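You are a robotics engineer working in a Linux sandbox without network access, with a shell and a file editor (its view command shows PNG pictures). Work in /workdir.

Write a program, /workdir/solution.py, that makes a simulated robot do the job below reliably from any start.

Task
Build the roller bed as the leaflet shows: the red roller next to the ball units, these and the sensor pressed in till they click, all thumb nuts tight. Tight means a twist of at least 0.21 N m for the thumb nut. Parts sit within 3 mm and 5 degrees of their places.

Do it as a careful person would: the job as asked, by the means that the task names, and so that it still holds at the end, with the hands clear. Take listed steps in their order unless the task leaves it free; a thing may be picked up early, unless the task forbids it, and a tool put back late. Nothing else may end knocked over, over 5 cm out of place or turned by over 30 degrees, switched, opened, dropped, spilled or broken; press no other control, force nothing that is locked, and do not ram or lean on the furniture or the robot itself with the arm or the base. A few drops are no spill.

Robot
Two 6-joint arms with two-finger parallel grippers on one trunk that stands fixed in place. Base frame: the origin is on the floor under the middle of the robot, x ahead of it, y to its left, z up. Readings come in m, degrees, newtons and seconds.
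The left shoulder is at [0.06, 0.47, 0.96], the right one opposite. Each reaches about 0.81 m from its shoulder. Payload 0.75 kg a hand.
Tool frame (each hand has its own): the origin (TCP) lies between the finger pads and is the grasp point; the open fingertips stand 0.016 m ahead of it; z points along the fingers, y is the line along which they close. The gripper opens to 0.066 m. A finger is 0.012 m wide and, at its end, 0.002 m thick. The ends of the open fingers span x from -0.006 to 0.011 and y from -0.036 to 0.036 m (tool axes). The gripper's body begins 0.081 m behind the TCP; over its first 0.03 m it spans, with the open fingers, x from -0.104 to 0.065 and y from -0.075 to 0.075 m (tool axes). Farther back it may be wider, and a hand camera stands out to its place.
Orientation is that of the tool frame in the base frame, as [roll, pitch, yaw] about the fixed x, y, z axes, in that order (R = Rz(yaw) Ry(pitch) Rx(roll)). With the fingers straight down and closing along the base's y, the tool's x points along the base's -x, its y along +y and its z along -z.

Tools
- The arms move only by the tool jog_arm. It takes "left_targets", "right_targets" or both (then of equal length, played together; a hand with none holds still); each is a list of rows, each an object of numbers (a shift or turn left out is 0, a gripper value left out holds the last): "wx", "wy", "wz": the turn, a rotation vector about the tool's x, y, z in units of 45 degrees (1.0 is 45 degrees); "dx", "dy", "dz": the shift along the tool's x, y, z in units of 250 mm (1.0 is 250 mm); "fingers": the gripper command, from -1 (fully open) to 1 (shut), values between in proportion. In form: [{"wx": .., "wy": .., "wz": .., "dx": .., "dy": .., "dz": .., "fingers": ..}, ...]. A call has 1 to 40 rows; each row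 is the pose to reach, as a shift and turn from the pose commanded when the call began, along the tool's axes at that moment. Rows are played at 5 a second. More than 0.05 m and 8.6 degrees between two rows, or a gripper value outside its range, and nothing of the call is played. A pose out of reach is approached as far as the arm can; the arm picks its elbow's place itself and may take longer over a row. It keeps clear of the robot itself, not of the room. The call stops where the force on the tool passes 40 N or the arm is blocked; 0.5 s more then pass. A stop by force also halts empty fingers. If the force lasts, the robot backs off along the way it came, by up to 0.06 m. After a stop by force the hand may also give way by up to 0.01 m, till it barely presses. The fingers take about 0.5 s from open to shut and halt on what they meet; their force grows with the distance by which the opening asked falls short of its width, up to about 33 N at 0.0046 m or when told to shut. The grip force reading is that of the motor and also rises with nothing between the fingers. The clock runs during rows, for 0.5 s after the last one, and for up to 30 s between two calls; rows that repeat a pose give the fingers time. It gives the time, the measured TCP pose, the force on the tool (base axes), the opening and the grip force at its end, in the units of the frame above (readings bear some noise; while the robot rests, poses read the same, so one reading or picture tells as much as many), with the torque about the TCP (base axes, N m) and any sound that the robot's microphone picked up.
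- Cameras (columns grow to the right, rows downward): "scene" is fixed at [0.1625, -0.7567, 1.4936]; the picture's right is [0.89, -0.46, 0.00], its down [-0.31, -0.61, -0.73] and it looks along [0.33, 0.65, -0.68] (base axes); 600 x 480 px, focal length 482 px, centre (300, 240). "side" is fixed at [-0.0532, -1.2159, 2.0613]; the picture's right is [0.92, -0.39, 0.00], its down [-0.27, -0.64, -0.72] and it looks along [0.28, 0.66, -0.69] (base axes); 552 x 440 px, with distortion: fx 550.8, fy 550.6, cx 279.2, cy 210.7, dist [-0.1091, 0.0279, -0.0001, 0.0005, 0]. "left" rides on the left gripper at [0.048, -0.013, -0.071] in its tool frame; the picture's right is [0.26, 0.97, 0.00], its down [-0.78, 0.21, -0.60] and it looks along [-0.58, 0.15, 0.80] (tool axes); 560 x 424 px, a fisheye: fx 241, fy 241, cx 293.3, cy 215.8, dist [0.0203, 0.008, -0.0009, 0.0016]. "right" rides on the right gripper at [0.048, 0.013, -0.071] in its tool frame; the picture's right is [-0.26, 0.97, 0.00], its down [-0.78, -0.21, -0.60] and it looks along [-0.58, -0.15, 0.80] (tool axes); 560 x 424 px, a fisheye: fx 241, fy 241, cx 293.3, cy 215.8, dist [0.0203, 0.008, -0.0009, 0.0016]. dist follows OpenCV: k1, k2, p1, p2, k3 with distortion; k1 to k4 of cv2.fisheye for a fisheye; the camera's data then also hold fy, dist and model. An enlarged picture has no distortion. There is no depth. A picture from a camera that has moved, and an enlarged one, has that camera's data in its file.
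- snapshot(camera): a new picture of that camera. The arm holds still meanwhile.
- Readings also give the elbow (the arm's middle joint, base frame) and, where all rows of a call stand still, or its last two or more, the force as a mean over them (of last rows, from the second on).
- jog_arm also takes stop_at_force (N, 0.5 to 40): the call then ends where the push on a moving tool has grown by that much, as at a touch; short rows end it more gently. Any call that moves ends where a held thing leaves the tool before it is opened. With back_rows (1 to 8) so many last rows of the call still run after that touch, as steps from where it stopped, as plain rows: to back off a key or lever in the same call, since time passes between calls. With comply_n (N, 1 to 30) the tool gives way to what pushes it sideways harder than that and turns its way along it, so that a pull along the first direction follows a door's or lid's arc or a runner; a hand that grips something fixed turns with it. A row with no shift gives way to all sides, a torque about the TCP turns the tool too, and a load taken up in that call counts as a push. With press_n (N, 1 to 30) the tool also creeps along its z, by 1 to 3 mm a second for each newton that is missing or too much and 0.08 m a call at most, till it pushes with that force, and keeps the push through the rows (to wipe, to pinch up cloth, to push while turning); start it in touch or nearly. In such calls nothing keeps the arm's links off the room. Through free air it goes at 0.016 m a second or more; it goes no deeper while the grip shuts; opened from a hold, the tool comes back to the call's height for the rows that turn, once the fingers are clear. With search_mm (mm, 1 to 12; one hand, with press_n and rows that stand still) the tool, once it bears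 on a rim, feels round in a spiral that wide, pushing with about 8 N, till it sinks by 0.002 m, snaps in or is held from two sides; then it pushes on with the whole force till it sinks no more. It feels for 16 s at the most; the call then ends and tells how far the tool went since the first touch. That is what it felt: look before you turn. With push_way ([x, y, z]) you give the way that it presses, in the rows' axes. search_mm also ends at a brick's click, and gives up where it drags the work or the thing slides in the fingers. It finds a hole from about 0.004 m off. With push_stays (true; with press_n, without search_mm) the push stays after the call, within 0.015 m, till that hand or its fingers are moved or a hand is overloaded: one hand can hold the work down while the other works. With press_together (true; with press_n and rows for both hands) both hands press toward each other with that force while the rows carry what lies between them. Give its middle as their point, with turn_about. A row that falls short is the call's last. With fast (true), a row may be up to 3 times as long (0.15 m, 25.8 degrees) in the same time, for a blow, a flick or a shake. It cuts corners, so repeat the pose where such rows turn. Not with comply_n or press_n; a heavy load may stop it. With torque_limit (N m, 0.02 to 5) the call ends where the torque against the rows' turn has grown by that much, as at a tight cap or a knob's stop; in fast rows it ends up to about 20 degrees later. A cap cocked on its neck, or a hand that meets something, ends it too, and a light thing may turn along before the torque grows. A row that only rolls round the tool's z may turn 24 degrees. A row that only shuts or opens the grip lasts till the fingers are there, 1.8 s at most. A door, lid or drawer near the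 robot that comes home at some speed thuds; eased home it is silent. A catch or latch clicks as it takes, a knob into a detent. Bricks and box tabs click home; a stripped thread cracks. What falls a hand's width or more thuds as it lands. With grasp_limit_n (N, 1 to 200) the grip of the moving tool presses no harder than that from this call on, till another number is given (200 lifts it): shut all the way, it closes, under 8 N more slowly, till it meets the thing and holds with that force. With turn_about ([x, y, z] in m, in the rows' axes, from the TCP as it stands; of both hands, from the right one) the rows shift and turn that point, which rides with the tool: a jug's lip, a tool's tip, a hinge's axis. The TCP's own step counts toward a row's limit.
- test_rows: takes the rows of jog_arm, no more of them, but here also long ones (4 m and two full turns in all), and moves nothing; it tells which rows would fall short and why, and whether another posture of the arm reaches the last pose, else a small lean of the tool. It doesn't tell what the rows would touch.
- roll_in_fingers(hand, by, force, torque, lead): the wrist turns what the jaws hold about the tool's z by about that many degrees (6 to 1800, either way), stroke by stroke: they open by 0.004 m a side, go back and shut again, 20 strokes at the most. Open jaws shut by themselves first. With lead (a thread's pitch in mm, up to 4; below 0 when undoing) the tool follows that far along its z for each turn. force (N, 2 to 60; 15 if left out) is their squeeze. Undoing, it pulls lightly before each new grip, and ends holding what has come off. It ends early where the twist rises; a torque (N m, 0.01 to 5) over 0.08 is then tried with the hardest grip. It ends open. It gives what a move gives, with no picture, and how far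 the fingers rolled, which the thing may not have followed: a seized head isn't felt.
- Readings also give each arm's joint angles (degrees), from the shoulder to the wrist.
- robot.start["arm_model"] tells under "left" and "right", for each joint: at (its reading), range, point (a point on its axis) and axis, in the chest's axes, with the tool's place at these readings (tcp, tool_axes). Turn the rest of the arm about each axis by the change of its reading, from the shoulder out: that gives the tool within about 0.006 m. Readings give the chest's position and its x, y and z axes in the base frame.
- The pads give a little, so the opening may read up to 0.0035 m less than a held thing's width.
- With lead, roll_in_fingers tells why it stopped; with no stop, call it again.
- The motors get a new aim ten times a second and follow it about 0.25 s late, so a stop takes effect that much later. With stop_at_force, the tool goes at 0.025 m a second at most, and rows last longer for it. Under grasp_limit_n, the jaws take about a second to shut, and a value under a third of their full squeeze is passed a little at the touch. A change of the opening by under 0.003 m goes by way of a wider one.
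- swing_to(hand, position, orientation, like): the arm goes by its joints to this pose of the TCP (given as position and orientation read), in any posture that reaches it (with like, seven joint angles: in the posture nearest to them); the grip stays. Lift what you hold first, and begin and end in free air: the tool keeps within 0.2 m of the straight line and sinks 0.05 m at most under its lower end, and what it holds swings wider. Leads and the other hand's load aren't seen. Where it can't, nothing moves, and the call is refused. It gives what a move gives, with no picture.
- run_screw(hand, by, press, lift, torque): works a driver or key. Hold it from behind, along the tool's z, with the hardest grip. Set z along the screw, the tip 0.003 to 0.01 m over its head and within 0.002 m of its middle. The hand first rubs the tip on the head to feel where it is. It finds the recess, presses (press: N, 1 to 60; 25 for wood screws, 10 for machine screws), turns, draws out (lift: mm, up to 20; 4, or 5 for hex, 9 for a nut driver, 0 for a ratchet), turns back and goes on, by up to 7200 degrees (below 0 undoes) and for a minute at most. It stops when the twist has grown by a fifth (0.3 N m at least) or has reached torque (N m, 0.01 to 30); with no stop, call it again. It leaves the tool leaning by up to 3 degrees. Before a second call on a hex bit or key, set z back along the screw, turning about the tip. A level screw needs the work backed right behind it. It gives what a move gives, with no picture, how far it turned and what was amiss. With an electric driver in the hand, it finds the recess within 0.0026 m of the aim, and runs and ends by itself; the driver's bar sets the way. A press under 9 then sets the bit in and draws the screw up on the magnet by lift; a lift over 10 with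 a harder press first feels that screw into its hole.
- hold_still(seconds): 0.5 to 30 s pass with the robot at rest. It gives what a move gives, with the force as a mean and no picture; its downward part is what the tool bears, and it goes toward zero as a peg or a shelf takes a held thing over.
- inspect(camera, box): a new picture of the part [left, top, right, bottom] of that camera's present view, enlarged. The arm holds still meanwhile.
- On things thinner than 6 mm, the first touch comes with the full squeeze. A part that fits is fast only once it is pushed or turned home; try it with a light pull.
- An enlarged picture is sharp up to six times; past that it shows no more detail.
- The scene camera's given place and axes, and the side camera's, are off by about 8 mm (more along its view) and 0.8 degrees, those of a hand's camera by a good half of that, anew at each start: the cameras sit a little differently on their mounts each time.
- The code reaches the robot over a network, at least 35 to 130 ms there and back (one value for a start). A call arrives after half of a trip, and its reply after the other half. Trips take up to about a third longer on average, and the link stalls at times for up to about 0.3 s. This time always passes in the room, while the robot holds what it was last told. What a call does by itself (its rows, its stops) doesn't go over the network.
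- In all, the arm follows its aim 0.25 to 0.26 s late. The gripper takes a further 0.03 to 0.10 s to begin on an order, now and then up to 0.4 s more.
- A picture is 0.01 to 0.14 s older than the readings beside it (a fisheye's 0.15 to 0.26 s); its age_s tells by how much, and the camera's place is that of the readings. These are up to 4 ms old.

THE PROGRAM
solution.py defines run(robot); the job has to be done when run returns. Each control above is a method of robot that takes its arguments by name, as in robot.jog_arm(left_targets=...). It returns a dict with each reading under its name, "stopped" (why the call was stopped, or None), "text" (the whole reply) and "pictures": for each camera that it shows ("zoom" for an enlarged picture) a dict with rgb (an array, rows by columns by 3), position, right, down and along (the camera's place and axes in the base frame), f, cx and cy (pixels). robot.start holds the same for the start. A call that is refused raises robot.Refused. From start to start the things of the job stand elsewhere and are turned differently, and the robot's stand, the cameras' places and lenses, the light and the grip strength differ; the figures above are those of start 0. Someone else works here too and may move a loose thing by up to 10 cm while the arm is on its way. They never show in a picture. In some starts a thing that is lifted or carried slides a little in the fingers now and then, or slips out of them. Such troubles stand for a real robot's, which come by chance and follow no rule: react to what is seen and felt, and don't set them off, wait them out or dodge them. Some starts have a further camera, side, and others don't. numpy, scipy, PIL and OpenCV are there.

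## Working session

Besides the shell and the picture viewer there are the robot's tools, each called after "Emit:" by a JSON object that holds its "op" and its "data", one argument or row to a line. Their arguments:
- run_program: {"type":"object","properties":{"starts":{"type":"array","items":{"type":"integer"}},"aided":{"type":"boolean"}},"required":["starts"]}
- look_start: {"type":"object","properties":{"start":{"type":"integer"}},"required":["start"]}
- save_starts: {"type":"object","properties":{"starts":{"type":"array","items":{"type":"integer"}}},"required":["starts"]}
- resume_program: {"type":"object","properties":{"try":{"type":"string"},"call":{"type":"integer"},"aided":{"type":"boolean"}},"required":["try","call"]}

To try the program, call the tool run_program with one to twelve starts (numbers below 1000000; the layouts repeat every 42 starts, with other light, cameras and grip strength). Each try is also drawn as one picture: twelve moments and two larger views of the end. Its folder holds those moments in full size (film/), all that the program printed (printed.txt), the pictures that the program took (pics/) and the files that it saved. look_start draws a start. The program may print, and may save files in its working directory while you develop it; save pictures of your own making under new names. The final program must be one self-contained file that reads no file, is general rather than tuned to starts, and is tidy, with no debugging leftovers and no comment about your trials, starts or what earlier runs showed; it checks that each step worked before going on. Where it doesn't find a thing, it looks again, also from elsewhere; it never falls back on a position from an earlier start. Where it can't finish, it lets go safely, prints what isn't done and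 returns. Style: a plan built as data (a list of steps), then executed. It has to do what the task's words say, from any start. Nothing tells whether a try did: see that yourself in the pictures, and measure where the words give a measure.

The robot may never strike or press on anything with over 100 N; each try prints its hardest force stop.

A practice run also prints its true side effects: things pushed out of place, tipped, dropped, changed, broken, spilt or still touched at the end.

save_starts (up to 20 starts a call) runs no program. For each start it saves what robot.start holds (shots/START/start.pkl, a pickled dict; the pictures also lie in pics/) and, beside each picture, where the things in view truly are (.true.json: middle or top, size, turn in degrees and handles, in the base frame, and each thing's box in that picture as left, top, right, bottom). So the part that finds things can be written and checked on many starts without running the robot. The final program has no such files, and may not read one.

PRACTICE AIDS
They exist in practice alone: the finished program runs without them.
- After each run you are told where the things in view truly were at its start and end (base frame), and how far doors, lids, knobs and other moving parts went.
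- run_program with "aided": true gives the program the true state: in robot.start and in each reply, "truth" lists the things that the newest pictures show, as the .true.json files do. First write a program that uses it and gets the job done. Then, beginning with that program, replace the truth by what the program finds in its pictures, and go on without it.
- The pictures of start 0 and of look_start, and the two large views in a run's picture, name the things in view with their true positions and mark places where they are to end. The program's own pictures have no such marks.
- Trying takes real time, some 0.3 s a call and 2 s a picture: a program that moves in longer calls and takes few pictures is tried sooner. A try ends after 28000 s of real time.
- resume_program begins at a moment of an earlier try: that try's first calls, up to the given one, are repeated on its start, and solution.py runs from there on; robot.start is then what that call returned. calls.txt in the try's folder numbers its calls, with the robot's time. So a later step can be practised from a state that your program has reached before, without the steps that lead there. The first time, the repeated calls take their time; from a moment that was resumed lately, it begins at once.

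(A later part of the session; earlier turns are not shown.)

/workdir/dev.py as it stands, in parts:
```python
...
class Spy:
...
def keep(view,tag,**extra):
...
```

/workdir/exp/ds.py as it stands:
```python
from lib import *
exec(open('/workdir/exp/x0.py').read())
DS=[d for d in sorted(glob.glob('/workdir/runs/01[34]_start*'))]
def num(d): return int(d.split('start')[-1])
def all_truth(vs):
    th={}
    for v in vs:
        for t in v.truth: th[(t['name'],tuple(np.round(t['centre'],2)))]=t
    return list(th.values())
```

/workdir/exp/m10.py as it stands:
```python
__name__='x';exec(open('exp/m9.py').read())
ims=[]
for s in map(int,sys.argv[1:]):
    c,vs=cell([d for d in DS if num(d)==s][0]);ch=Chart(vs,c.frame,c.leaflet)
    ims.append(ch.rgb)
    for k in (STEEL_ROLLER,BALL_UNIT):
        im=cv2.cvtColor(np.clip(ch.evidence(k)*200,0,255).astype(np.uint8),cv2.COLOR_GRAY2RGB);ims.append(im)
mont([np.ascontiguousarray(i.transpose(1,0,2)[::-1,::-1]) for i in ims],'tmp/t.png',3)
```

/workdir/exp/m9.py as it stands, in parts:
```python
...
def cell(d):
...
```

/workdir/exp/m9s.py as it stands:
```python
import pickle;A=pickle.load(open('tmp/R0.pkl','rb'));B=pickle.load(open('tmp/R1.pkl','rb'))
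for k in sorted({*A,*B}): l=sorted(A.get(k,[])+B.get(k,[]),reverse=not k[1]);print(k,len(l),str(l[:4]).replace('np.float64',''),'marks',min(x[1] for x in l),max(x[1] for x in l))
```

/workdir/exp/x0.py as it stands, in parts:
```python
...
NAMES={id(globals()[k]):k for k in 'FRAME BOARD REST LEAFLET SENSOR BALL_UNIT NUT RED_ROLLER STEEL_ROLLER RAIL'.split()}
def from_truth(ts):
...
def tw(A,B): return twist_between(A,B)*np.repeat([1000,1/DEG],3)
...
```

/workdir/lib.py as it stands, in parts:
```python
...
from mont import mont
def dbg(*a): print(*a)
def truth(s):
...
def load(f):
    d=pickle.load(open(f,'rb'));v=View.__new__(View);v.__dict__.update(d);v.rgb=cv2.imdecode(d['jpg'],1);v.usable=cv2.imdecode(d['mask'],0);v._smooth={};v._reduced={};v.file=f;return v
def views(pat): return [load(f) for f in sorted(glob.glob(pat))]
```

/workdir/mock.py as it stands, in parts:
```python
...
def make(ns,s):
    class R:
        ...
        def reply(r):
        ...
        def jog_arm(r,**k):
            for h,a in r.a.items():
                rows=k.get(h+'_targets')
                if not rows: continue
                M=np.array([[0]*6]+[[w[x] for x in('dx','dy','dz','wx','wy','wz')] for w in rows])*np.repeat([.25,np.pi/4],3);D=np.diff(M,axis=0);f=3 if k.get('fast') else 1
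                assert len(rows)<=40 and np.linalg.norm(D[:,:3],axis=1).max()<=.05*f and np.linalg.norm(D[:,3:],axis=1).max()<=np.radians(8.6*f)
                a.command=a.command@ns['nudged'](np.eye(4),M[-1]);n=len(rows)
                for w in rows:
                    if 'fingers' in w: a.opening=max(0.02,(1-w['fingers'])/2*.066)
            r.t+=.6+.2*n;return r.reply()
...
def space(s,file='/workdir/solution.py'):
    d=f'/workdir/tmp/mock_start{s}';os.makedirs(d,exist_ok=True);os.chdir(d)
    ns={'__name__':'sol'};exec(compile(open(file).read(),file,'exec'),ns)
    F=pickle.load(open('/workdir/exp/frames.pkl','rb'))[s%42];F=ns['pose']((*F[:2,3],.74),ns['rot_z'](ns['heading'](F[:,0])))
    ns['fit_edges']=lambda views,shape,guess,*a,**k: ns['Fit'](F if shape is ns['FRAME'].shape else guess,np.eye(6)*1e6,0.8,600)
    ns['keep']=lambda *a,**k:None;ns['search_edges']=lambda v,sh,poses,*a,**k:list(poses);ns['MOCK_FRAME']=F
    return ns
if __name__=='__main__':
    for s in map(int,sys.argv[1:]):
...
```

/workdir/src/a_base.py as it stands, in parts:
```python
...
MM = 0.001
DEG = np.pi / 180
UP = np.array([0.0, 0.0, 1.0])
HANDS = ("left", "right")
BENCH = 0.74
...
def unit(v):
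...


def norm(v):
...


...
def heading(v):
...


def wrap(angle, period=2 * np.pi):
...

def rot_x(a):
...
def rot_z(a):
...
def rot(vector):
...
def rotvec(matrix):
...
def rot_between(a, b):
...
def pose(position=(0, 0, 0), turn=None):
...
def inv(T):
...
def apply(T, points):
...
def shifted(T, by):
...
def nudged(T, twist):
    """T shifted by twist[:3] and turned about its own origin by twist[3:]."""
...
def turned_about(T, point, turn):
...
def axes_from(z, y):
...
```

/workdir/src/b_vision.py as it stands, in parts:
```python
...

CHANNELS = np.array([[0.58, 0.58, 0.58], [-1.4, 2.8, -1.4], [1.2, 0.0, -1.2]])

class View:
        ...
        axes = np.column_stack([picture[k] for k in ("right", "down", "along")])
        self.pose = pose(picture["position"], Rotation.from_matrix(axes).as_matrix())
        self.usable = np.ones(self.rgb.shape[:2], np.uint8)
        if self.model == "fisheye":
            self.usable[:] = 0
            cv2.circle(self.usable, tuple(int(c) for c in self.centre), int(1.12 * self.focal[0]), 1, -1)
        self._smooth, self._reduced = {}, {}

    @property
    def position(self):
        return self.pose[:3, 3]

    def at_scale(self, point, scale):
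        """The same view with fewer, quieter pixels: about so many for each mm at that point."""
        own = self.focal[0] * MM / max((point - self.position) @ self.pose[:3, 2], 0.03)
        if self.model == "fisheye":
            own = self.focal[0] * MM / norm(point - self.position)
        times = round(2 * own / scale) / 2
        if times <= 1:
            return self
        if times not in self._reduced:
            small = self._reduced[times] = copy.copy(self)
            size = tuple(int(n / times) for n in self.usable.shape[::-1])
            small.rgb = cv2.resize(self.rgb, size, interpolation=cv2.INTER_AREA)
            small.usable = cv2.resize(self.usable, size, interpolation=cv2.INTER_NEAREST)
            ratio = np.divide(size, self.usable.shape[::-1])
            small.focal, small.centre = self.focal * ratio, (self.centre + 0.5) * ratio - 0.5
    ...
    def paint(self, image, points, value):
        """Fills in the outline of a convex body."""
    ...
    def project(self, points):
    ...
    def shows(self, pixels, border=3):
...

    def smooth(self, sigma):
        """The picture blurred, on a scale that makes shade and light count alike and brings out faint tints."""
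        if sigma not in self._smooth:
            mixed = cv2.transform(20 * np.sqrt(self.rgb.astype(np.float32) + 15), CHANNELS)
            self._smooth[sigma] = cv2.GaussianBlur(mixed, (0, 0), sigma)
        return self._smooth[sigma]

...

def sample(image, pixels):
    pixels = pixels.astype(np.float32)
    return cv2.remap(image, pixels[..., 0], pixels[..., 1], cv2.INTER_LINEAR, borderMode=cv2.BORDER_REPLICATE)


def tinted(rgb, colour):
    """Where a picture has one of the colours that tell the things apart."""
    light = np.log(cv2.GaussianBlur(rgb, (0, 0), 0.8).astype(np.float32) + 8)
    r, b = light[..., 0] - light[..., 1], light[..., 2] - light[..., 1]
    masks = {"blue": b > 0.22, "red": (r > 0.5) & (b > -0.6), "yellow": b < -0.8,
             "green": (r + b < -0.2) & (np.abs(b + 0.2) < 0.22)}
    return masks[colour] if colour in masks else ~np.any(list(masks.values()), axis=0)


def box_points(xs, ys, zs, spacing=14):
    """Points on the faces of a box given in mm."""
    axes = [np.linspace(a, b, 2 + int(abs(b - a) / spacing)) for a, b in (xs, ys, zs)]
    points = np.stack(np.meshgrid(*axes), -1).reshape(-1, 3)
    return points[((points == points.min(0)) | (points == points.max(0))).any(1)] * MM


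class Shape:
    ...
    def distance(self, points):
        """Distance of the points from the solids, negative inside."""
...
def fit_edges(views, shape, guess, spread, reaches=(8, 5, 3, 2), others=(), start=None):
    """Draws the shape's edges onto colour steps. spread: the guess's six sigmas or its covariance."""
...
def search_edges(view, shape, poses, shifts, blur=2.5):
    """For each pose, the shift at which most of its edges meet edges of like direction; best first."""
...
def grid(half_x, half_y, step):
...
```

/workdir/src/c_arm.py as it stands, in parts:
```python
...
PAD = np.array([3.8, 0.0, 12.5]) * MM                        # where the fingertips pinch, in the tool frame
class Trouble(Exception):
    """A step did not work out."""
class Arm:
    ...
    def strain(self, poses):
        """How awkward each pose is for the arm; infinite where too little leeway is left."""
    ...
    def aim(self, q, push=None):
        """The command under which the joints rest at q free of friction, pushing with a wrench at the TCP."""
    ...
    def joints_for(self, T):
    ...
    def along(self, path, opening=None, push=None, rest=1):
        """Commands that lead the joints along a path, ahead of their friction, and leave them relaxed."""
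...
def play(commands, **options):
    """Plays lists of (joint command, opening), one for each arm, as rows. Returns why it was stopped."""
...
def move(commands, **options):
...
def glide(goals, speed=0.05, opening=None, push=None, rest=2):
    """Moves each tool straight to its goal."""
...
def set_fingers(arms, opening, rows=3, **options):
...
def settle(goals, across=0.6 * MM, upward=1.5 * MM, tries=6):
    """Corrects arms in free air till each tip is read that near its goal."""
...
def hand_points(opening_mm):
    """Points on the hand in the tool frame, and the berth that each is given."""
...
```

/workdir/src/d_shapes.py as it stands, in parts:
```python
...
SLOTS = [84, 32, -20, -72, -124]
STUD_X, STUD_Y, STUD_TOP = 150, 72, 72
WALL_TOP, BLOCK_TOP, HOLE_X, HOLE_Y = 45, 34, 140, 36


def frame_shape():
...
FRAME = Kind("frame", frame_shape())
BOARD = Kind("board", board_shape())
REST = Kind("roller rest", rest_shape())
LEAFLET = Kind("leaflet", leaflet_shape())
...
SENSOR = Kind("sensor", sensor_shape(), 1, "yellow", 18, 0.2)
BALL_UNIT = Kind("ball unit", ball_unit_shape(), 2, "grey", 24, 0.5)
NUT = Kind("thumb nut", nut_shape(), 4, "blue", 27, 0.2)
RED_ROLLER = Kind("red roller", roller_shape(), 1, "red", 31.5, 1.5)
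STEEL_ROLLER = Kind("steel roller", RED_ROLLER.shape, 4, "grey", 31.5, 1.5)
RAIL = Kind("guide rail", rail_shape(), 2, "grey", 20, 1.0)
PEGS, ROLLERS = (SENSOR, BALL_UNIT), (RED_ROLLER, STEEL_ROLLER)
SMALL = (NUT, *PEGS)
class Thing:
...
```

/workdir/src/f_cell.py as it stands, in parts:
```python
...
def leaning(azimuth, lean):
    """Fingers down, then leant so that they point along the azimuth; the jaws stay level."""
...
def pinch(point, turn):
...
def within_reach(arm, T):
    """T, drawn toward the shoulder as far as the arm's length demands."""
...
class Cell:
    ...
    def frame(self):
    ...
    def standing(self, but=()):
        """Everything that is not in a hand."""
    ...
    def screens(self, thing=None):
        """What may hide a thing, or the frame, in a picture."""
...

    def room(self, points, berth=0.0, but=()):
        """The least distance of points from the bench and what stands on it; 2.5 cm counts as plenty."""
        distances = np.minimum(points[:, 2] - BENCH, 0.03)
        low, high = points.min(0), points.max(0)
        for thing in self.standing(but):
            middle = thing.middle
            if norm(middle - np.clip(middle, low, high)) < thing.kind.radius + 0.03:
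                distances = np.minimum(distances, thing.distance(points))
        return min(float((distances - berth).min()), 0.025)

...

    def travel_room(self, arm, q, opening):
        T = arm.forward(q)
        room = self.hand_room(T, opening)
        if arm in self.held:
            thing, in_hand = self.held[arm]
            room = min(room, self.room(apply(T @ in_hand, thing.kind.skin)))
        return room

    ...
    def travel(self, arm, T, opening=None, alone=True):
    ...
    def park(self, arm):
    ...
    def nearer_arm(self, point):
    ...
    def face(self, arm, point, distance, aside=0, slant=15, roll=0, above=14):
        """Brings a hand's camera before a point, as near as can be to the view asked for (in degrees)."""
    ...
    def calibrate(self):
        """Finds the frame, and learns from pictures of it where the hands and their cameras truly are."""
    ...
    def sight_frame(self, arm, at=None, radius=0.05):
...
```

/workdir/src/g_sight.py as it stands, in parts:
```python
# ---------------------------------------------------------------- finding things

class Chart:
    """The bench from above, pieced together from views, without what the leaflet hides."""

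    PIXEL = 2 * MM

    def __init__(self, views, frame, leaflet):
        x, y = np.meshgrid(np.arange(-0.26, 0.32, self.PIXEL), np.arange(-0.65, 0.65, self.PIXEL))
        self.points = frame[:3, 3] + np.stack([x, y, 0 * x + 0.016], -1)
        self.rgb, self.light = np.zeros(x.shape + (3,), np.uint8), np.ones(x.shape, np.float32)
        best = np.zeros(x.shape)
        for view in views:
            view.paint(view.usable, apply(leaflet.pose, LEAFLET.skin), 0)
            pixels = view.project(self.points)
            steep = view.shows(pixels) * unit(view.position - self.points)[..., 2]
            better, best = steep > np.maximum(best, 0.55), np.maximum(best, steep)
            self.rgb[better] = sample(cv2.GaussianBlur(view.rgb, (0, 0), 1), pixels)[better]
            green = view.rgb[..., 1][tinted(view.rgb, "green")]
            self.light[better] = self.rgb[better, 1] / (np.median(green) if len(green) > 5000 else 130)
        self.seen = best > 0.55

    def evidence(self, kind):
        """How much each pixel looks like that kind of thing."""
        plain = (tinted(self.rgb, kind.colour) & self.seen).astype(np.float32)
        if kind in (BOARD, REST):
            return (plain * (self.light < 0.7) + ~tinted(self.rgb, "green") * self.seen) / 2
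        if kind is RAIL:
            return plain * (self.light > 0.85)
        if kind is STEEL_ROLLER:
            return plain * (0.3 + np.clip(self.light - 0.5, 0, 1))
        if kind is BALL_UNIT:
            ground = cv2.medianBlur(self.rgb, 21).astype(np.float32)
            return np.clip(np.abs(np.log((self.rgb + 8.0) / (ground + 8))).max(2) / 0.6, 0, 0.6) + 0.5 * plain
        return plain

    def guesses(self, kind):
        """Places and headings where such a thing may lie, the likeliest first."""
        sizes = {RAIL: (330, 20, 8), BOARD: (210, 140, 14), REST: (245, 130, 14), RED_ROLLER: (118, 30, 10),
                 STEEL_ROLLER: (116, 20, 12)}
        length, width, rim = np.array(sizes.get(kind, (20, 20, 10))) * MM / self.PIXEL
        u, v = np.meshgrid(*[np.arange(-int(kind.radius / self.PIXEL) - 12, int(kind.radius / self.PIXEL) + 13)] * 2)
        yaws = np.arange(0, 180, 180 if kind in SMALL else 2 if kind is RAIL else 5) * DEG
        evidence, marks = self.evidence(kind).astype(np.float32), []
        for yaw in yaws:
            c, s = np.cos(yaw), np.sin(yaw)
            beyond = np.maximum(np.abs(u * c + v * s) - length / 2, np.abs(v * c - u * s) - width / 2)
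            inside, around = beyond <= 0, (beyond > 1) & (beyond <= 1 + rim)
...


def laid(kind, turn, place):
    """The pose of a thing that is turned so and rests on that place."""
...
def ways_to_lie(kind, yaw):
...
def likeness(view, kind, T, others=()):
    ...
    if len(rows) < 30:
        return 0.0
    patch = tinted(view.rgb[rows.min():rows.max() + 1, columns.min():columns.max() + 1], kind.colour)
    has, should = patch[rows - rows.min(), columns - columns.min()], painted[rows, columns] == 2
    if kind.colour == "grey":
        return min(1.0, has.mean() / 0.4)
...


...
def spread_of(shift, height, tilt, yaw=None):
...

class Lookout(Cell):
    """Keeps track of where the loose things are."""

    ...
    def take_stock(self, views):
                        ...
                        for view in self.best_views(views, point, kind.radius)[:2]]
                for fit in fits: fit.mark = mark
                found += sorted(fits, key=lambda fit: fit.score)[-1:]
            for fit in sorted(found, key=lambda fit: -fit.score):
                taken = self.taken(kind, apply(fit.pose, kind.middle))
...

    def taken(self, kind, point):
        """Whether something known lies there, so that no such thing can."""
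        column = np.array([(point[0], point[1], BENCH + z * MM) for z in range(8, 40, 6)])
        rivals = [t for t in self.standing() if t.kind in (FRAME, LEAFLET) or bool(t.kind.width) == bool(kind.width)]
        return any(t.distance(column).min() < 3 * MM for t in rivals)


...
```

View /workdir/tmp/t.png

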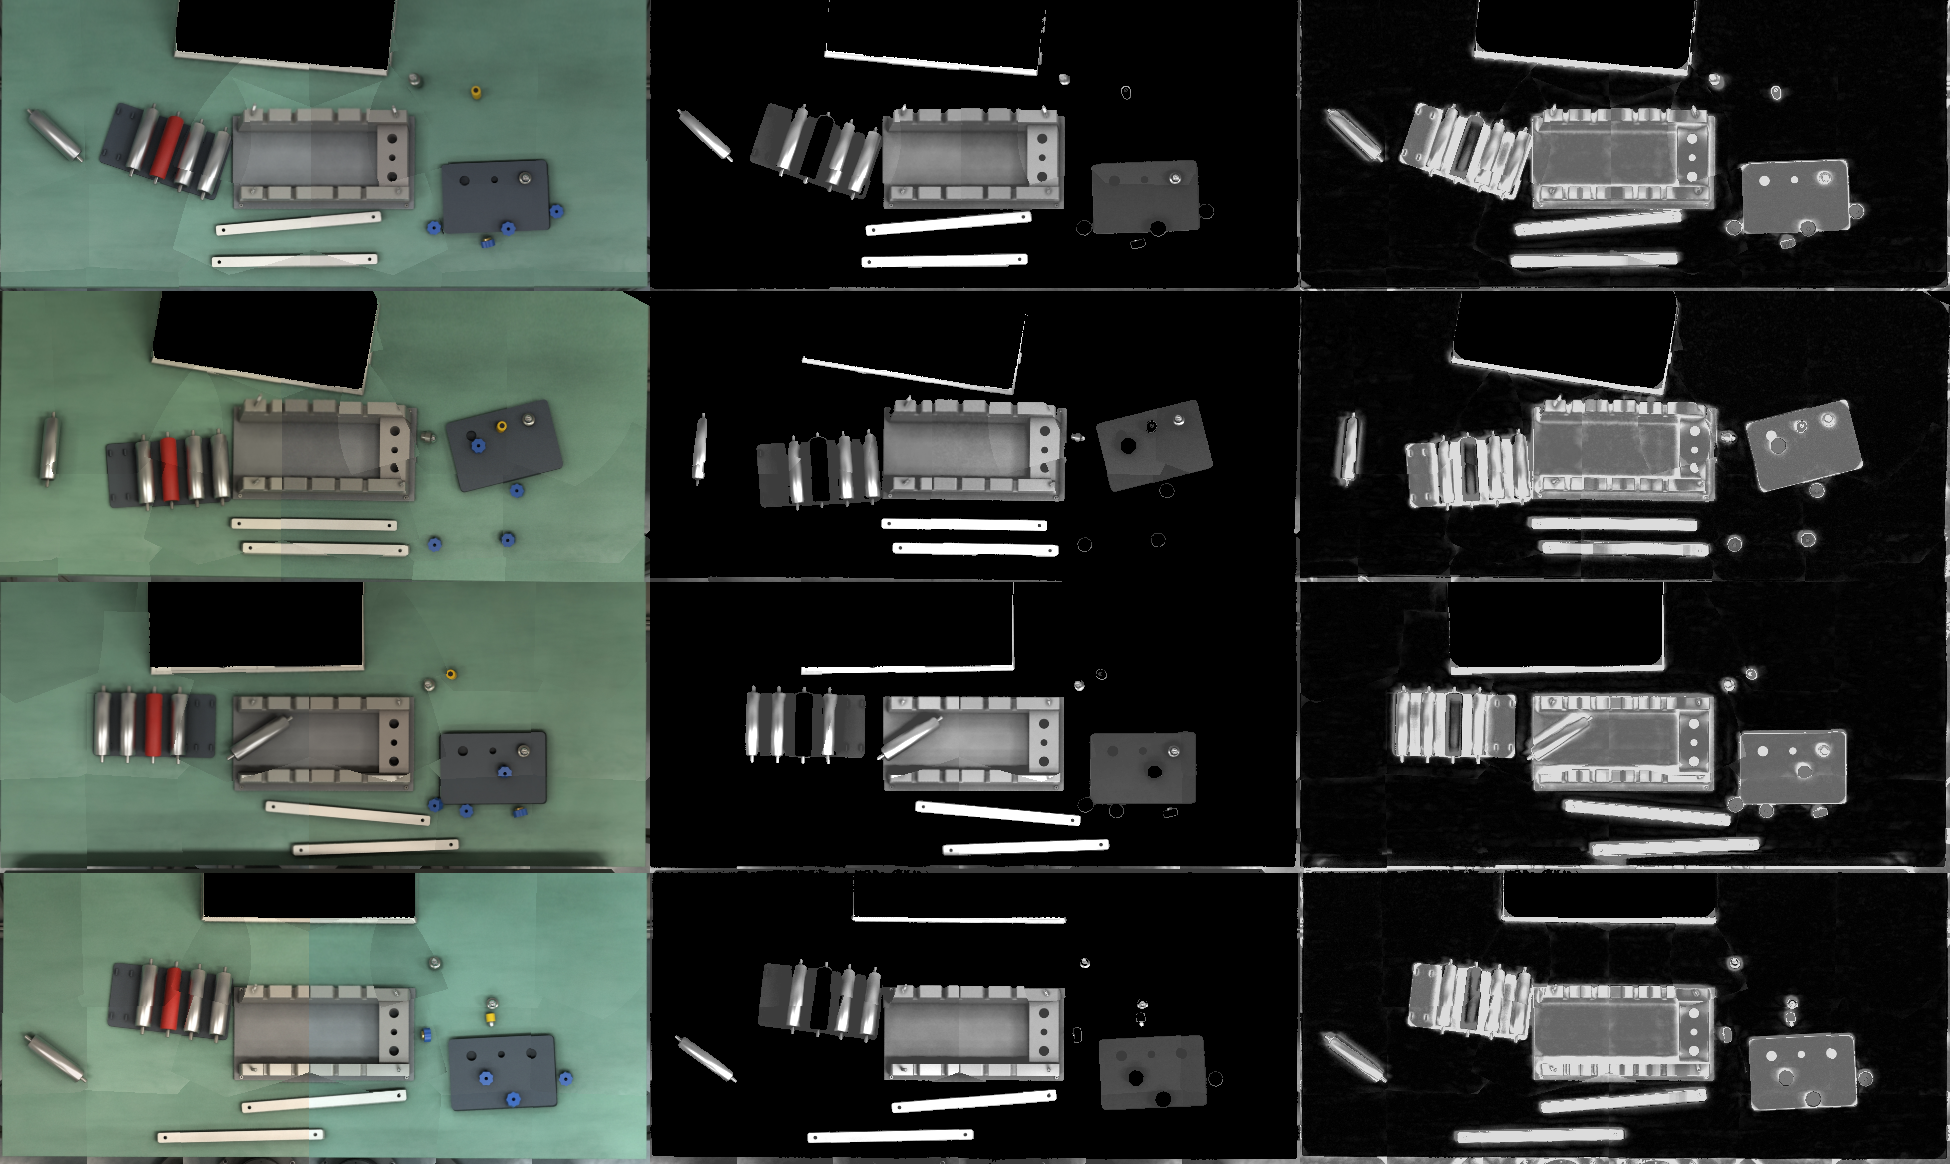

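```bash
cd /workdir && ./py - <<'E'
p='src/g_sight.py';s=open(p).read()
s=s.replace("np.arange(-0.26, 0.32, self.PIXEL), np.arange(-0.65, 0.65, self.PIXEL)","np.arange(-0.246, 0.32, self.PIXEL), np.arange(-0.634, 0.635, self.PIXEL)")
s=s.replace("            view.paint(view.usable, apply(leaflet.pose, LEAFLET.skin), 0)\n","            view.paint(view.usable, apply(leaflet.pose, wedge), 0)\n")
s=s.replace("        best = np.zeros(x.shape)\n","        best = np.zeros(x.shape)\n        wedge = [(x, y, z) for x, z in ((-0.008, 0), (0.115, 0.28), (0.21, 0.28), (0.21, 0)) for y in (-0.222, 0.222)]\n")
a=s.index("        if kind is STEEL_ROLLER:");b=s.index("    def guesses")
s=s[:a]+'''        if kind.colour != "grey":
            return cv2.morphologyEx(plain, cv2.MORPH_CLOSE, np.ones((7, 7)))
        steel = cv2.morphologyEx(plain, cv2.MORPH_OPEN, np.ones((2, 2))) * (0.3 + np.clip(self.light - 0.5, 0, 1))
        if kind is BALL_UNIT:
            return np.abs(steel - cv2.medianBlur(np.uint8(150 * steel), 25) / 150) * 1.5
        return steel

'''+s[b:]
s=s.replace("for fit in fits: fit.mark = mark\n","for fit in fits: fit.mark = mark\n").replace("sorted(found, key=lambda fit: -fit.score)","sorted(found, key=lambda fit: -fit.score - 0.5 * min(fit.mark, 1))")
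s=s.replace("t.distance(column).min() < 3 * MM","t.distance(column).min() < (8 if kind.colour == \"grey\" else 2) * MM")
open(p,'w').write(s)
E
sed -i 's/0.013/0.018/g' exp/m9.py; (./py exp/m9.py 0 & ./py exp/m9.py 1; wait); ./py exp/m9s.py
```

```text
86 31s 17 []
88 21s 17 []
91 23s 16 [('steel roller', array([0.43, 0.1 , 0.76]))]
93 22s 17 []
138 21s 17 [('steel roller', array([0.47, 0.14, 0.76]))]
140 22s 17 [('steel roller', array([0.6 , 0.43, 0.76]))]
145 22s 16 [('steel roller', array([0.47, 0.08, 0.76]))]
85 25s 17 []
87 25s 16 [('ball unit', array([ 0.52, -0.19,  0.76]))]
90 23s 17 []
92 25s 17 []
136 20s 17 [('ball unit', array([ 0.61, -0.29,  0.75]))]
139 20s 17 []
143 25s 16 [('ball unit', array([ 0.67, -0.46,  0.76]))]
('ball unit', False) 36 [(0.66, 0.24, 136, 118), (0.47, 0.31, 91, 432), (0.47, 0.23, 138, 109), (0.45, 0.25, 136, 634)] marks 0.19 0.37
('ball unit', True) 26 [(0.46, 0.5, 136, 8), (0.67, 0.93, 85, 4), (0.81, 0.64, 139, 9), (0.82, 0.72, 88, 1)] marks 0.3 0.93
('board', False) 35 [(0.94, 0.64, 92, 694), (0.67, 0.64, 88, 716), (0.65, 0.64, 136, 684), (0.59, 0.52, 138, 686)] marks 0.43 0.69
('board', True) 14 [(0.83, 0.92, 87, 5), (0.85, 0.95, 90, 2), (0.86, 0.92, 86, 5), (0.87, 0.98, 139, 10)] marks 0.91 0.98
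('guide rail', False) 44 [(0.37, 0.36, 91, 275), (0.36, 0.32, 136, 235), (0.36, 0.32, 136, 234), (0.35, 0.34, 86, 235)] marks 0.28 0.5
('guide rail', True) 28 [(0.83, 0.96, 86, 5), (0.93, 0.97, 138, 10), (0.99, 0.94, 139, 8), (0.99, 0.96, 92, 3)] marks 0.9 0.99
('red roller', False) 39 [((0.2), 0.2, 92, 47), ((0.2), 0.2, 92, 47), ((0.18), 0.17, 143, 67), ((0.16), 0.19, 140, 59)] marks 0.17 0.23
('red roller', True) 14 [((0.73), 0.95, 90, 5), ((0.75), 0.94, 85, 6), ((0.75), 0.96, 88, 3), ((0.79), 0.98, 87, 4)] marks 0.92 0.98
('roller rest', False) 5 [(0.45, 0.38, 91, 134), (0.41, 0.33, 86, 128), (0.4, 0.43, 93, 129), (0.38, 0.38, 145, 138)] marks 0.33 0.43
('roller rest', True) 14 [(0.83, 0.75, 145, 3), (0.92, 0.69, 140, 6), (0.92, 0.7, 139, 8), (0.92, 0.75, 86, 5)] marks 0.66 0.8
('sensor', True) 14 [((0.57), 0.5, 93, 6), ((0.57), 0.55, 88, 5), ((0.64), 0.5, 145, 7), ((0.67), 0.59, 139, 17)] marks 0.5 0.74
('steel roller', False) 42 [(0.66, 0.6, 140, 18), (0.47, 0.22, 86, 488), (0.44, 0.22, 138, 48), (0.42, 0.26, 87, 62)] marks 0.21 0.6
('steel roller', True) 52 [(0.58, 0.58, 88, 2), (0.58, 0.61, 138, 14), (0.6, 0.61, 91, 2), (0.6, 0.74, 90, 6)] marks 0.51 0.86
('thumb nut', True) 56 [((0.58), 0.59, 85, 5), ((0.59), 0.86, 139, 12), ((0.68), 0.13, 86, 2), ((0.76), 0.21, 93, 2)] marks 0.13 0.97
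```

```bash
cd /workdir && ./py - <<'E'
import re
p='src/b_vision.py';s=open(p).read()
a=s.index('def tinted');b=s.index('def box_points')
s=s[:a]+s[b:]
s=s.replace('''    def smooth(self, sigma):''','''    @property
    def tints(self):
        """For each pixel, which of the colours that tell the things apart it has."""
        if "tints" not in self._smooth:
            light = np.log(cv2.GaussianBlur(self.rgb, (0, 0), 0.8).astype(np.float32) + 8)
            r, b = light[..., 0] - light[..., 1], light[..., 2] - light[..., 1]
            self._smooth["tints"] = np.select([b > 0.22, b < -0.8, r > 0.5, (r + b < -0.2) & (np.abs(b + 0.2) < 0.22)],
                                              [BLUE, YELLOW, RED, GREEN], GREY).astype(np.uint8)
        return self._smooth["tints"]

    def smooth(self, sigma):''').replace("_smooth","_images")
s=s.replace('CHANNELS = ','GREY, GREEN, BLUE, RED, YELLOW = range(5)\nCHANNELS = ')
s=s.replace('''def sample(image, pixels):
    pixels = pixels.astype(np.float32)
    return cv2.remap(image, pixels[..., 0], pixels[..., 1], cv2.INTER_LINEAR,''','''def sample(image, pixels, how=cv2.INTER_LINEAR):
    pixels = pixels.astype(np.float32)
    return cv2.remap(image, pixels[..., 0], pixels[..., 1], how,''')
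open(p,'w').write(s)
s=open('lib.py').read().replace("v._smooth","v._images");open('lib.py','w').write(s)
for p in('src/d_shapes.py','src/g_sight.py'):
    s=open(p).read()
    for c in 'grey green blue red yellow'.split(): s=s.replace('"%s"'%c,c.upper())
    open(p,'w').write(s)
s=s.replace("self.rgb, self.light = np.zeros(x.shape + (3,), np.uint8), np.ones(x.shape, np.float32)","self.tints, self.light = np.full(x.shape, GREEN), np.ones(x.shape, np.float32)")
s=s.replace('''            self.rgb[better] = sample(cv2.GaussianBlur(view.rgb, (0, 0), 1), pixels)[better]
            green = view.rgb[..., 1][tinted(view.rgb, GREEN)]
            self.light[better] = self.rgb[better, 1] / (np.median(green) if len(green) > 5000 else 130)
''','''            light = cv2.GaussianBlur(view.rgb[..., 1], (0, 0), 1)
            bench = light[view.tints == GREEN]
            self.tints[better] = sample(view.tints, pixels, cv2.INTER_NEAREST)[better]
            self.light[better] = sample(light, pixels)[better] / (np.median(bench) if len(bench) > 5000 else 130)
''')
s=s.replace("(tinted(self.rgb, kind.colour) & self.seen).astype","(self.tints == kind.colour).astype").replace("~tinted(self.rgb, GREEN) * self.seen","(self.tints != GREEN)")
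s=s.replace('''    patch = tinted(view.rgb[rows.min():rows.max() + 1, columns.min():columns.max() + 1], kind.colour)
    has, should = patch[rows - rows.min(), columns - columns.min()], painted[rows, columns] == 2
''','''    has, should = view.tints[rows, columns] == kind.colour, painted[rows, columns] == 2
''').replace("range(8, 40, 6)","range(15, 40, 6)")
open(p,'w').write(s)
E
(./py exp/m9.py 0 & ./py exp/m9.py 1; wait); ./py exp/m9s.py | grep -E "ball|steel|nut|sensor"; sed -i 's/ims.append(ch.rgb)/pass/;s/(STEEL_ROLLER,BALL_UNIT)/(BALL_UNIT,)/' exp/m10.py; ./py exp/m10.py 87 143 136
```

```text
86 23s 17 []
88 23s 17 []
91 24s 17 []
93 22s 17 []
138 20s 17 []
140 21s 17 [('steel roller', array([0.6 , 0.43, 0.76]))]
145 25s 17 []
85 23s 17 []
87 24s 17 []
90 21s 17 []
92 27s 17 []
136 23s 17 []
139 21s 17 []
143 22s 17 []
('ball unit', False) 25 [((0.53), 0.29, 138, 154), (0.52, 0.29, 145, 477), (0.47, 0.28, 91, 432), (0.45, 0.29, 91, 449)] marks 0.2 0.36
('ball unit', True) 28 [(0.46, 0.47, 136, 8), (0.67, 0.84, 85, 4), (0.81, 0.6, 139, 9), (0.82, 0.62, 88, 1)] marks 0.3 0.84
('sensor', True) 14 [((0.57), 0.55, 93, 6), ((0.57), 0.58, 88, 5), ((0.64), 0.56, 145, 7), ((0.67), 0.64, 139, 17)] marks 0.55 0.77
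('steel roller', False) 34 [(0.66, 0.6, 140, 18), (0.51, 0.3, 88, 95), (0.51, 0.27, 87, 63), (0.48, 0.33, 87, 127)] marks 0.22 0.6
('steel roller', True) 55 [(0.55, 0.54, 138, 7), (0.58, 0.58, 88, 2), (0.58, 0.62, 138, 14), (0.6, 0.58, 87, 5)] marks 0.52 0.86
('thumb nut', True) 56 [((0.56), 0.9, 139, 12), ((0.58), 0.62, 85, 5), ((0.68), 0.52, 86, 2), ((0.75), 0.53, 93, 2)] marks 0.48 0.98
```

View /workdir/tmp/t.png

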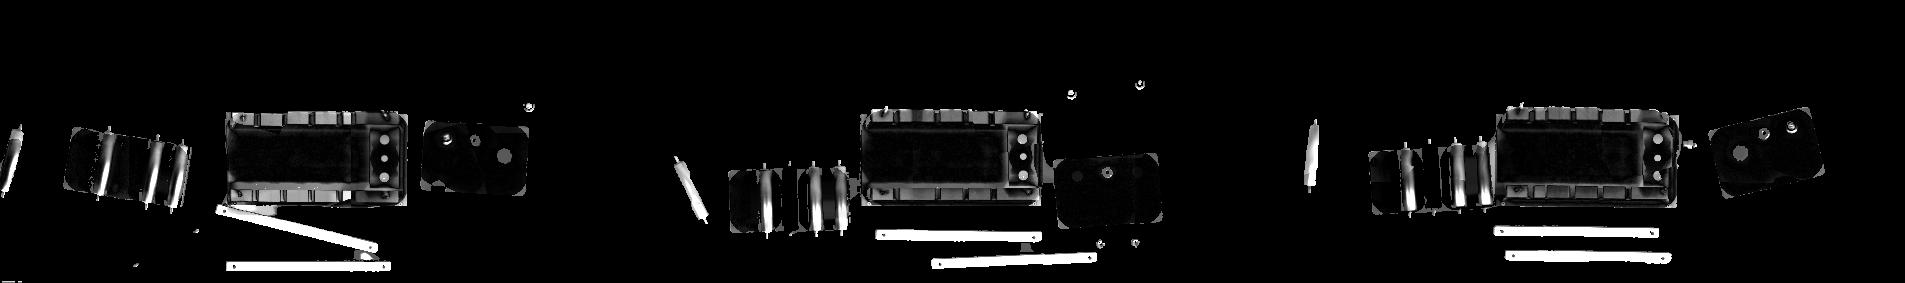

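```bash
cd /workdir && cat exp/x3.py | cut -c1-330 | sed -n 1,78p; tail -3 runs/012_start*/calls.txt | cut -c1-200 | head -8; ls runs | tr '\n' ' '
```

```text
def near(robot,name,p):
    ts=[t for t in robot.truth if name in t['name'] and norm(np.array(t['centre'])-p)<0.05];dbg('TRUTH',[(t['centre'],t['yaw'],t['tilt']) for t in ts])
def nuts(c,robot,lean,studs):
    a=c.right;left=[t for t in c.things if t.kind is NUT]
    for (x,y) in studs:
        goal=lambda: pose(c.on_frame(x,y,72))
        for thing in left:
            try: P,G=plan(c,a,thing,goal(),[lean]);break
            except Trouble: pass
        left.remove(thing);pick(c,a,thing,P)
        c.travel(a,within_reach(a,shifted(tool_for(c,a,goal(),G),0.03*UP)));c.sight_frame(a);refit(c,a,thing,(.002,)*3+(.1,)*3,tag='inhand')
        T=tool_for(c,a,goal(),G);H=shifted(T,0.003*UP);a.glide(H,0.03);ok=settle({a:H},0.5*MM);state(a,'hover %s'%ok,T)
        keep(a.look(goal()[:3,3],0.025),'hover',items=[('FRAME',c.frame),(NAMES[id(thing.kind)],a.tool@c.held[a][1])])
        for z in (-4,-8):
            a.glide(shifted(T,z*MM*UP),0.01);state(a,'down %d'%z,T)
        refit(c,a,thing,tag='on');dbg('rel goal',tw(goal(),thing.pose));near(robot,'thumb',thing.middle)
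        c.held.pop(a);ax=goal()[:3,3]
        def at(ang,dz): return a.solve(shifted(turned_about(T,ax,rot_z(ang*DEG)),dz*UP))
        def lim(s):
            g=0
            while abs(g)<70 and at(g+s*5,0) is not None and at(g+s*5,0)[2]>35*DEG: g+=s*5
            return g
        lo,hi=lim(-1),lim(1);dbg('range',lo,hi)
        for i in range(10):
            dz=a.tool[2,3]-T[2,3] if i==0 else thing.pose[2,3]-ax[2];g0=0
            if i:
                g0=lo+(hi-lo)//45*45;play({a:a.along([at(g,dz) for g in np.linspace(lo,g0,20)])});a.grip(0.0)
            play({a:a.along([at(g,dz) for g in np.linspace(g0,lo,20)],push=np.r_[0,0,-3,0,0,0])});state(a,'turned',shifted(turned_about(T,ax,rot_z(lo*DEG)),0*UP))
            a.grip(0.036);refit(c,a,thing,tag='turned');dbg('rel goal',tw(goal(),thing.pose)[:3],thing.pose[:2,2]/DEG);near(robot,'thumb',thing.middle)
        if lean==0:
            a.glide(a.tool@pose((0.0038,0,0)));state(a,'centred')
            for i in range(3):
                r=robot.roll_in_fingers(hand=a.hand,by=1080,force=15,torque=0.3,lead=1.0);a.take(r);dbg([l for l in r['text'].split('\n') if not l.startswith(('right_','left_','chest'))]);state(a,'rolled',T)
                thing.pose[2,3]=a.tool[2,3]-T[2,3]+ax[2];refit(c,a,thing,tag='rolled');dbg('rel goal',tw(goal(),thing.pose)[:3]);near(robot,'thumb',thing.middle)
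            a.anchored=False;a.command=a.forward(a.read)
        a.glide(within_reach(a,shifted(a.tool,0.05*UP)),0.05)
def rails(c,robot,skews,ys,px):
    for thing,skew,y in zip([t for t in c.things if t.kind is RAIL],skews,ys):
        if thing.pose[1,0]>0: thing.pose=thing.pose@pose(turn=rot_z(np.pi))
        goal=lambda: c.frame@pose((0,y*MM,0.045))
        G={a:pinch(np.array([-a.side*px,0,0.011]),leaning((0 if a.side>0 else np.pi)+a.side*skew[a.side<0]*DEG,skew[2]*DEG)) for a in c.arms};T={};own={}
        hole={a:np.array([-a.side*0.15,0,0.014]) for a in c.arms}
        for a in c.arms:
            c.travel(a,shifted(thing.pose@G[a],0.05*UP),0.066);refit(c,a,thing,(.002,)*3+(.01,.01,.02),at=apply(thing.pose,hole[a]*0.9),radius=0.045,half=0.012);own[a]=thing.pose;T[a]=thing.pose@G[a];dbg('room',c.hand_room(T[a],0.044,[thing]))
        def both(Ts,n,opening=None,push=None): return play({a:a.along(a.line(Ts[a],n),opening,push,rest=2) for a in c.arms})
        both({a:T[a]@pose((0,0,-0.025)) for a in T},4,0.044);both(T,5);settle(T)
        play({a:[(a.aim(a.q),0.0)]*4 for a in c.arms})
        for a in c.arms: state(a,'shut',T[a]);c.held[a]=(thing,inv(a.tool)@own[a]);a.load=0.6
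        both({a:shifted(T[a],0.09*UP) for a in T},8)
        def look():
            for a in c.arms:
                thing.pose=a.tool@c.held[a][1];H=dict(c.held);c.held={a:H[a]};refit(c,a,thing,(.003,)*3+(.05,.2,.03),at=apply(thing.pose,hole[a]*0.92),radius=0.04,tag='inhand');H[a]=c.held[a];c.held=H;state(a,'held');dbg('roll',thing.pose[:2,2]/DEG)
            near(robot,'rail',thing.middle)
        look()
        both({a:shifted(goal()@G[a],0.04*UP) for a in T},16)
        for a in c.arms: c.sight_frame(a)
        look();robot.hold_still(seconds=15);look()
        def at(z):
            out={}
            for a in c.arms:
                X=goal()@G[a];h=hole[a]*(1,1,0);out[a]=shifted(X,apply(goal(),h)-apply(X@c.held[a][1],h)+z*MM*UP)
            return out
        both(at(30),3);dbg(settle(at(30),0.5*MM))
        for z in (30,24,18,8,0):
            if z<30: both(at(z),4)
            for a in c.arms: state(a,'down %d'%z,at(0)[a])
        look();c.held={}
        play({a:[(a.aim(a.q),0.046)]*3 for a in c.arms})
        for a in c.arms: a.load=0
        both({a:a.tool@pose((0,0,-0.06)) for a in c.arms},5)
        for a in c.arms: keep(a.look(),'after');c.park(a)
        near(robot,'rail',goal()[:3,3]);thing.pose=goal()
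def run(robot):
    robot=Spy(robot);c=startup(robot)
    if START==16: nuts(c,robot,0,[(150,-72)])
    if START==58: nuts(c,robot,40,[(150,72)])
    if START==6: rails(c,robot,((22,31,45),(0,0,35)),(72,-72),0.125)
    if START==48: rails(c,robot,((17,24,45),(0,0,30)),(72,-72),0.155)
002_start0 003_start0 004_start0 004_start1 004_start2 005_start0 005_start12 005_start2 006_start0 006_start10 007_start0 008_start10 008_start2 008_start8 009_start8 010_start0 010_start100 010_start16 010_start58 011_start0 012_start16 012_start48 012_start58 012_start6 013_start85 013_start86 013_start87 013_start88 013_start90 013_start91 013_start92 013_start93 014_start136 014_start138 014_start139 014_start140 014_start143 014_start145 tail: option used in invalid context -- 3
```

```bash
cd /workdir && ./py - <<'E'
p='src/g_sight.py';s=open(p).read()
s=s[:s.index('class Lookout')]
s=s.replace('''# ---------------------------------------------------------------- finding things
''','''# ---------------------------------------------------------------- finding things

# What lies about, in the order in which it is sought, with its length, width and surround on the chart (mm).
STOCK = {RAIL: (330, 20, 8), RED_ROLLER: (118, 30, 10), STEEL_ROLLER: (116, 20, 12), BOARD: (210, 140, 14),
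         REST: (245, 130, 14), NUT: (20, 20, 10), SENSOR: (20, 20, 10), BALL_UNIT: (20, 20, 10)}

''')
s=s.replace('''        sizes = {RAIL: (330, 20, 8), BOARD: (210, 140, 14), REST: (245, 130, 14), RED_ROLLER: (118, 30, 10),
                 STEEL_ROLLER: (116, 20, 12)}
        length, width, rim = np.array(sizes.get(kind, (20, 20, 10))) * MM / self.PIXEL
''','''        length, width, rim = np.array(STOCK[kind]) * MM / self.PIXEL
''')
s+='''def shown(view, thing):
    """The share of a thing that lies within a picture."""
    return view.shows(view.project(apply(thing.pose, thing.kind.skin))).mean()


def best_views(views, thing):
    views = [view for view in views if shown(view, thing) > 0.4]
    return sorted(views, key=lambda view: -shown(view, thing) - unit(view.position - thing.middle)[2])[:2]


class Lookout(Cell):
    """Keeps track of where the loose things are."""

    def __init__(self, robot):
        super().__init__(robot)
        self.leaflet = None
        self.sought_in_vain = []

    def loose(self, kind=None):
        return [t for t in self.standing() if t.kind in STOCK and kind in (None, t.kind) and not t.built_in]

    def lacking(self, kind):
        return kind.count - sum(thing.kind is kind for thing in self.things)

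    def find_leaflet(self):
        guess = self.frame[:3, 3] + (0.17, 0, 0)
        poses = [pose(guess, rot_z(a * DEG)) for a in range(-28, 29, 4)]
        for arm, aside in ((self.left, 20), (self.right, -20), (self.right, 0), (self.left, 0)):
            self.face(arm, guess + (0.03, arm.side * 0.05, 0.08), 0.45, aside, 55, 0, 25)
            view = arm.look()
            fit = max((fit_edges([view], LEAFLET.shape, T, spread_of(20, 1, 0.2, 6), (8, 6, 4, 3, 2))
                       for T in search_edges(view, LEAFLET.shape, poses, grid(0.12, 0.24, 0.008))[:4]),
                      key=lambda fit: fit.score)
            dbg("leaflet", fit.score, fit.count, fit.pose[:3, 3])
            if fit.score > 0.75 and fit.count > 70:
                self.leaflet = Thing(LEAFLET, fit.pose)
                self.things = [t for t in self.things if t.kind is not LEAFLET] + [self.leaflet]
                return
        raise Trouble("the leaflet is not to be seen")

    def ground(self, point):
        """The height at which something would come to lie there."""
        column = np.array([(point[0], point[1], BENCH + z * MM) for z in range(62)])
        filled = np.arange(62) == 0
        for thing in self.standing():
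            if not thing.kind.width or thing.built_in:
                filled |= thing.distance(column, MM) < 0.6 * MM
        return column[filled, 2].max()

    def ways_at(self, kind, point, yaw):
        """The poses that a thing may have near a point."""
        heights = {self.ground(point + step) for step in grid(0.012, 0.012, 0.012)}
        places = [np.r_[point[:2], z] for z in {min(heights), max(heights)}]
        poses = [laid(kind, turn, place) for place in places for turn in ways_to_lie(kind, yaw)]
        return poses + [pose(np.r_[point[:2], max(heights) - STEM * MM])] * (kind in PEGS and max(heights) > BENCH)

    def survey(self, near=None):
        """Looks the bench over, from a given place outward, till no part is missing."""
        places = [self.frame[:3, 3] + (x, y, 0.01) for k, y in enumerate((0.55, 0.33, 0.11, -0.11, -0.33, -0.55))
                  for x in (-0.17, 0.02, 0.2)[::(-1) ** k]]
        batches = [places]
        if near is not None:
            order = sorted(range(len(places)), key=lambda k: norm(places[k] - near))
            batches = [[near]] + [[places[k] for k in sorted(part)] for part in (order[:4], order[4:])]
        views = []
        for batch in batches:
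            for place in batch:
                arm = self.nearer_arm(place)
                with contextlib.suppress(Trouble):
                    self.face(arm, place, 0.41, 0, 8, 0, 27)
                    views.append(arm.look(place, 0.175))
                    keep(views[-1], "tile", frame=self.frame)
            self.take_stock(views, 0.62 if batch is batches[-1] else 0.8)
            if not any(self.lacking(kind) for kind in STOCK):
                break

    def take_stock(self, views, least):
        """Brings the list of things up to date as far as these views reach."""
        chart = Chart(views, self.frame, self.leaflet)
        for thing in self.loose():
            showing = [view for view in best_views(views, thing) if shown(view, thing) > 0.9]
            if showing and all(self.refit(thing, view).score < 0.4 for view in showing):
                dbg("stock drops", thing.kind.name, thing.middle)
                self.things.remove(thing)
        for kind in filter(self.lacking, STOCK):
            found = []
            guesses = [guess for guess in chart.guesses(kind) if not self.taken(kind, guess[0])]
            for point, yaw, mark in guesses[:self.lacking(kind) + 4]:
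                poses = self.ways_at(kind, point, yaw)
                rough = Thing(kind, poses[0])
                doubt = 0.2 * sum(k is kind and norm(p - point) < 0.025 for k, p in self.sought_in_vain)
                for view in best_views(views, rough):
                    fit = match(view, kind, poses, 0.009, loose_spread(kind), self.screens(rough))
                    found.append((fit.score + 0.5 * min(mark, 1) - doubt * (fit.score < 0.55), fit.pose))
            for rating, T in sorted(found, key=lambda item: -item[0]):
                if self.lacking(kind) and rating > least and not self.taken(kind, apply(T, kind.middle)):
                    self.things.append(Thing(kind, T))
                    dbg("stock", kind.name, "%.2f" % rating, self.things[-1].middle * 1000, T[2, 2].round(2))

    def taken(self, kind, point):
        """Whether something known lies there, so that no such thing can."""
        low = max(self.ground(point) + 0.009, BENCH + 0.015) if kind.colour != GREY else BENCH + 0.015
        column = np.array([(point[0], point[1], low + z * MM) for z in range(0, 25, 6)])
        rivals = [t for t in self.standing() if t.kind in (FRAME, LEAFLET) or bool(t.kind.width) == bool(kind.width)]
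        return any(t.distance(column).min() < (8 if kind.colour == GREY else 2) * MM for t in rivals)

    def refit(self, thing, view, reach=0.012, spread=None):
        """Fits a thing near where it is believed to be."""
        if spread is None:
            spread = spread_of(4, 2, 3) if thing.kind in SMALL else spread_of(4, 2, 1, 2)
        phases = (0, 15, 30) if thing.kind is NUT else (0,)
        poses = [thing.pose @ pose(turn=rot_z(phase * DEG)) for phase in phases]
        return match(view, thing.kind, poses, reach, spread, self.screens(thing), 2)

    def glance(self, arm, at, but=None):
        """Checks on the things round a place, and seeks them if they have been moved. Tells whether all was well."""
        view = self.sight_frame(arm) if Thing(FRAME, self.frame).distance([at], 0.1)[0] < 0.1 else arm.look()
        for thing in self.loose():
            if thing is not but and norm(thing.middle - view.position) < 0.3 + thing.kind.radius / 2 \\
                    and shown(view, thing) > 0.9 - 2 * thing.kind.radius:
                fit = self.refit(thing, view)
                if fit.score < 0.4:
                    fit = self.refit(thing, arm.look(thing.middle, thing.kind.radius + 0.03), 0.015, loose_spread(thing.kind))
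                if fit.score < 0.3:
                    dbg("glance misses", thing.kind.name, thing.middle, fit.score, fit.count)
                    keep(view, "glance", items=[(NAMES[id(thing.kind)], thing.pose)])
                    self.survey(thing.middle)
                    return False
                if fit.score > 0.5 and thing.distance([at], 0.1)[0] < 0.1:
                    thing.pose = fit.pose
        return True

    def study(self, thing):
        """Looks closely at a loose thing, from more sides if need be, to tell just how it lies."""
        kind, arm = thing.kind, self.nearer_arm(thing.middle)
        poses = [thing.pose] + self.ways_at(kind, thing.middle, heading(thing.pose[:, 2 * (kind in ROLLERS)]))
        views, likely, score = [], [], 0
        for aside, slant in ((40, 32), (-45, 32), (0, 15)) if kind in SMALL else ((10, 15), (50, 32), (-45, 32)):
            self.face(arm, thing.middle, 0.17 + 1.2 * kind.radius, arm.side * aside, slant, 0, 20)
            views.append(arm.look(thing.middle, kind.radius + 0.025))
            fit = match(views[-1], kind, poses, 0.015, loose_spread(kind), self.screens(thing), 8)
            dbg("study", kind.name, "%.2f %.2f" % (fit.edges, fit.colours), tw(thing.pose, fit.pose)[:3], fit.pose[:3, 2])
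            keep(views[-1], "study", items=[(NAMES[id(kind)], fit.pose)])
            likely.append(Thing(kind, fit.pose))
            T, score = fit.pose, fit.score
            if len(views) > 1:
                score, T = max((self.judge(thing, rival.pose, views) for rival in likely), key=lambda item: item[0])
            if score < 0.15 or score > 0.6 and (kind not in SMALL or abs(T[2, 2]) > 0.99 or len(views) > 1):
                break
        if score < 0.45:
            self.lose(thing)
            raise Trouble(f"the {kind.name} is not where it was")
        thing.pose = squared(kind, T)
        if not self.glance(arm, thing.middle, thing):
            raise Trouble("things have been moved")

    def judge(self, thing, T, views):
        """How well a pose of a thing suits the better two views, and the pose with their mean turn."""
        fits = [match(view, thing.kind, [T], 0.009, spread_of(4, 2, 5, 12), self.screens(thing)) for view in views]
        second, first = sorted(fits, key=lambda fit: fit.score)[-2:]
        turn = rot_between(first.pose[:3, 2], unit(first.pose[:3, 2] + second.pose[:3, 2]))
        return (first.score + second.score) / 2, turned_about(first.pose, apply(first.pose, thing.kind.middle), turn)

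    def lose(self, thing):
        self.things.remove(thing)
        self.sought_in_vain.append((thing.kind, thing.middle))
        self.survey(np.r_[thing.middle[:2], BENCH + 0.01])


'''
s=s.replace('''def shown(view''','''def loose_spread(kind):
    return spread_of(4, 3, 12) if kind in SMALL else spread_of(6, 3, 4 if kind in ROLLERS else 0.7, 3)


def squared(kind, T):
    """The pose, set quite upright or quite upside down where it nearly is."""
    if kind not in SMALL or abs(T[2, 2]) < np.cos(11 * DEG):
        return T
    return turned_about(T, apply(T, kind.middle), rot_between(T[:3, 2], UP * np.sign(T[2, 2])))


def shown(view''')
open(p,'w').write(s)

p='src/d_shapes.py';s=open(p).read()
s=s.replace("WALL_TOP, BLOCK_TOP, HOLE_X, HOLE_Y = 45, 34, 140, 36\n","WALL_TOP, BLOCK_TOP, HOLE_X, HOLE_Y = 45, 34, 140, 36\nSTEM, AXLE_HEIGHT, RAIL_HEIGHT = 10, 38, 14\n")
open(p,'w').write(s)

p='src/f_cell.py';s=open(p).read()
a=s.index("    def room(self");b=s.index("    def travel_room")
s=s[:a]+'''    def gaps(self, points, but=()):
        """The distances of points from the bench and what stands on it; 3 cm counts as plenty."""
        distances = np.minimum(points[:, 2] - BENCH, 0.03)
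        low, high = points.min(0), points.max(0)
        for thing in self.standing(but):
            middle = thing.middle
            if norm(middle - np.clip(middle, low, high)) < thing.kind.radius + 0.03:
                distances = np.minimum(distances, thing.distance(points) - 0.004 * (thing.kind is LEAFLET))
        return distances

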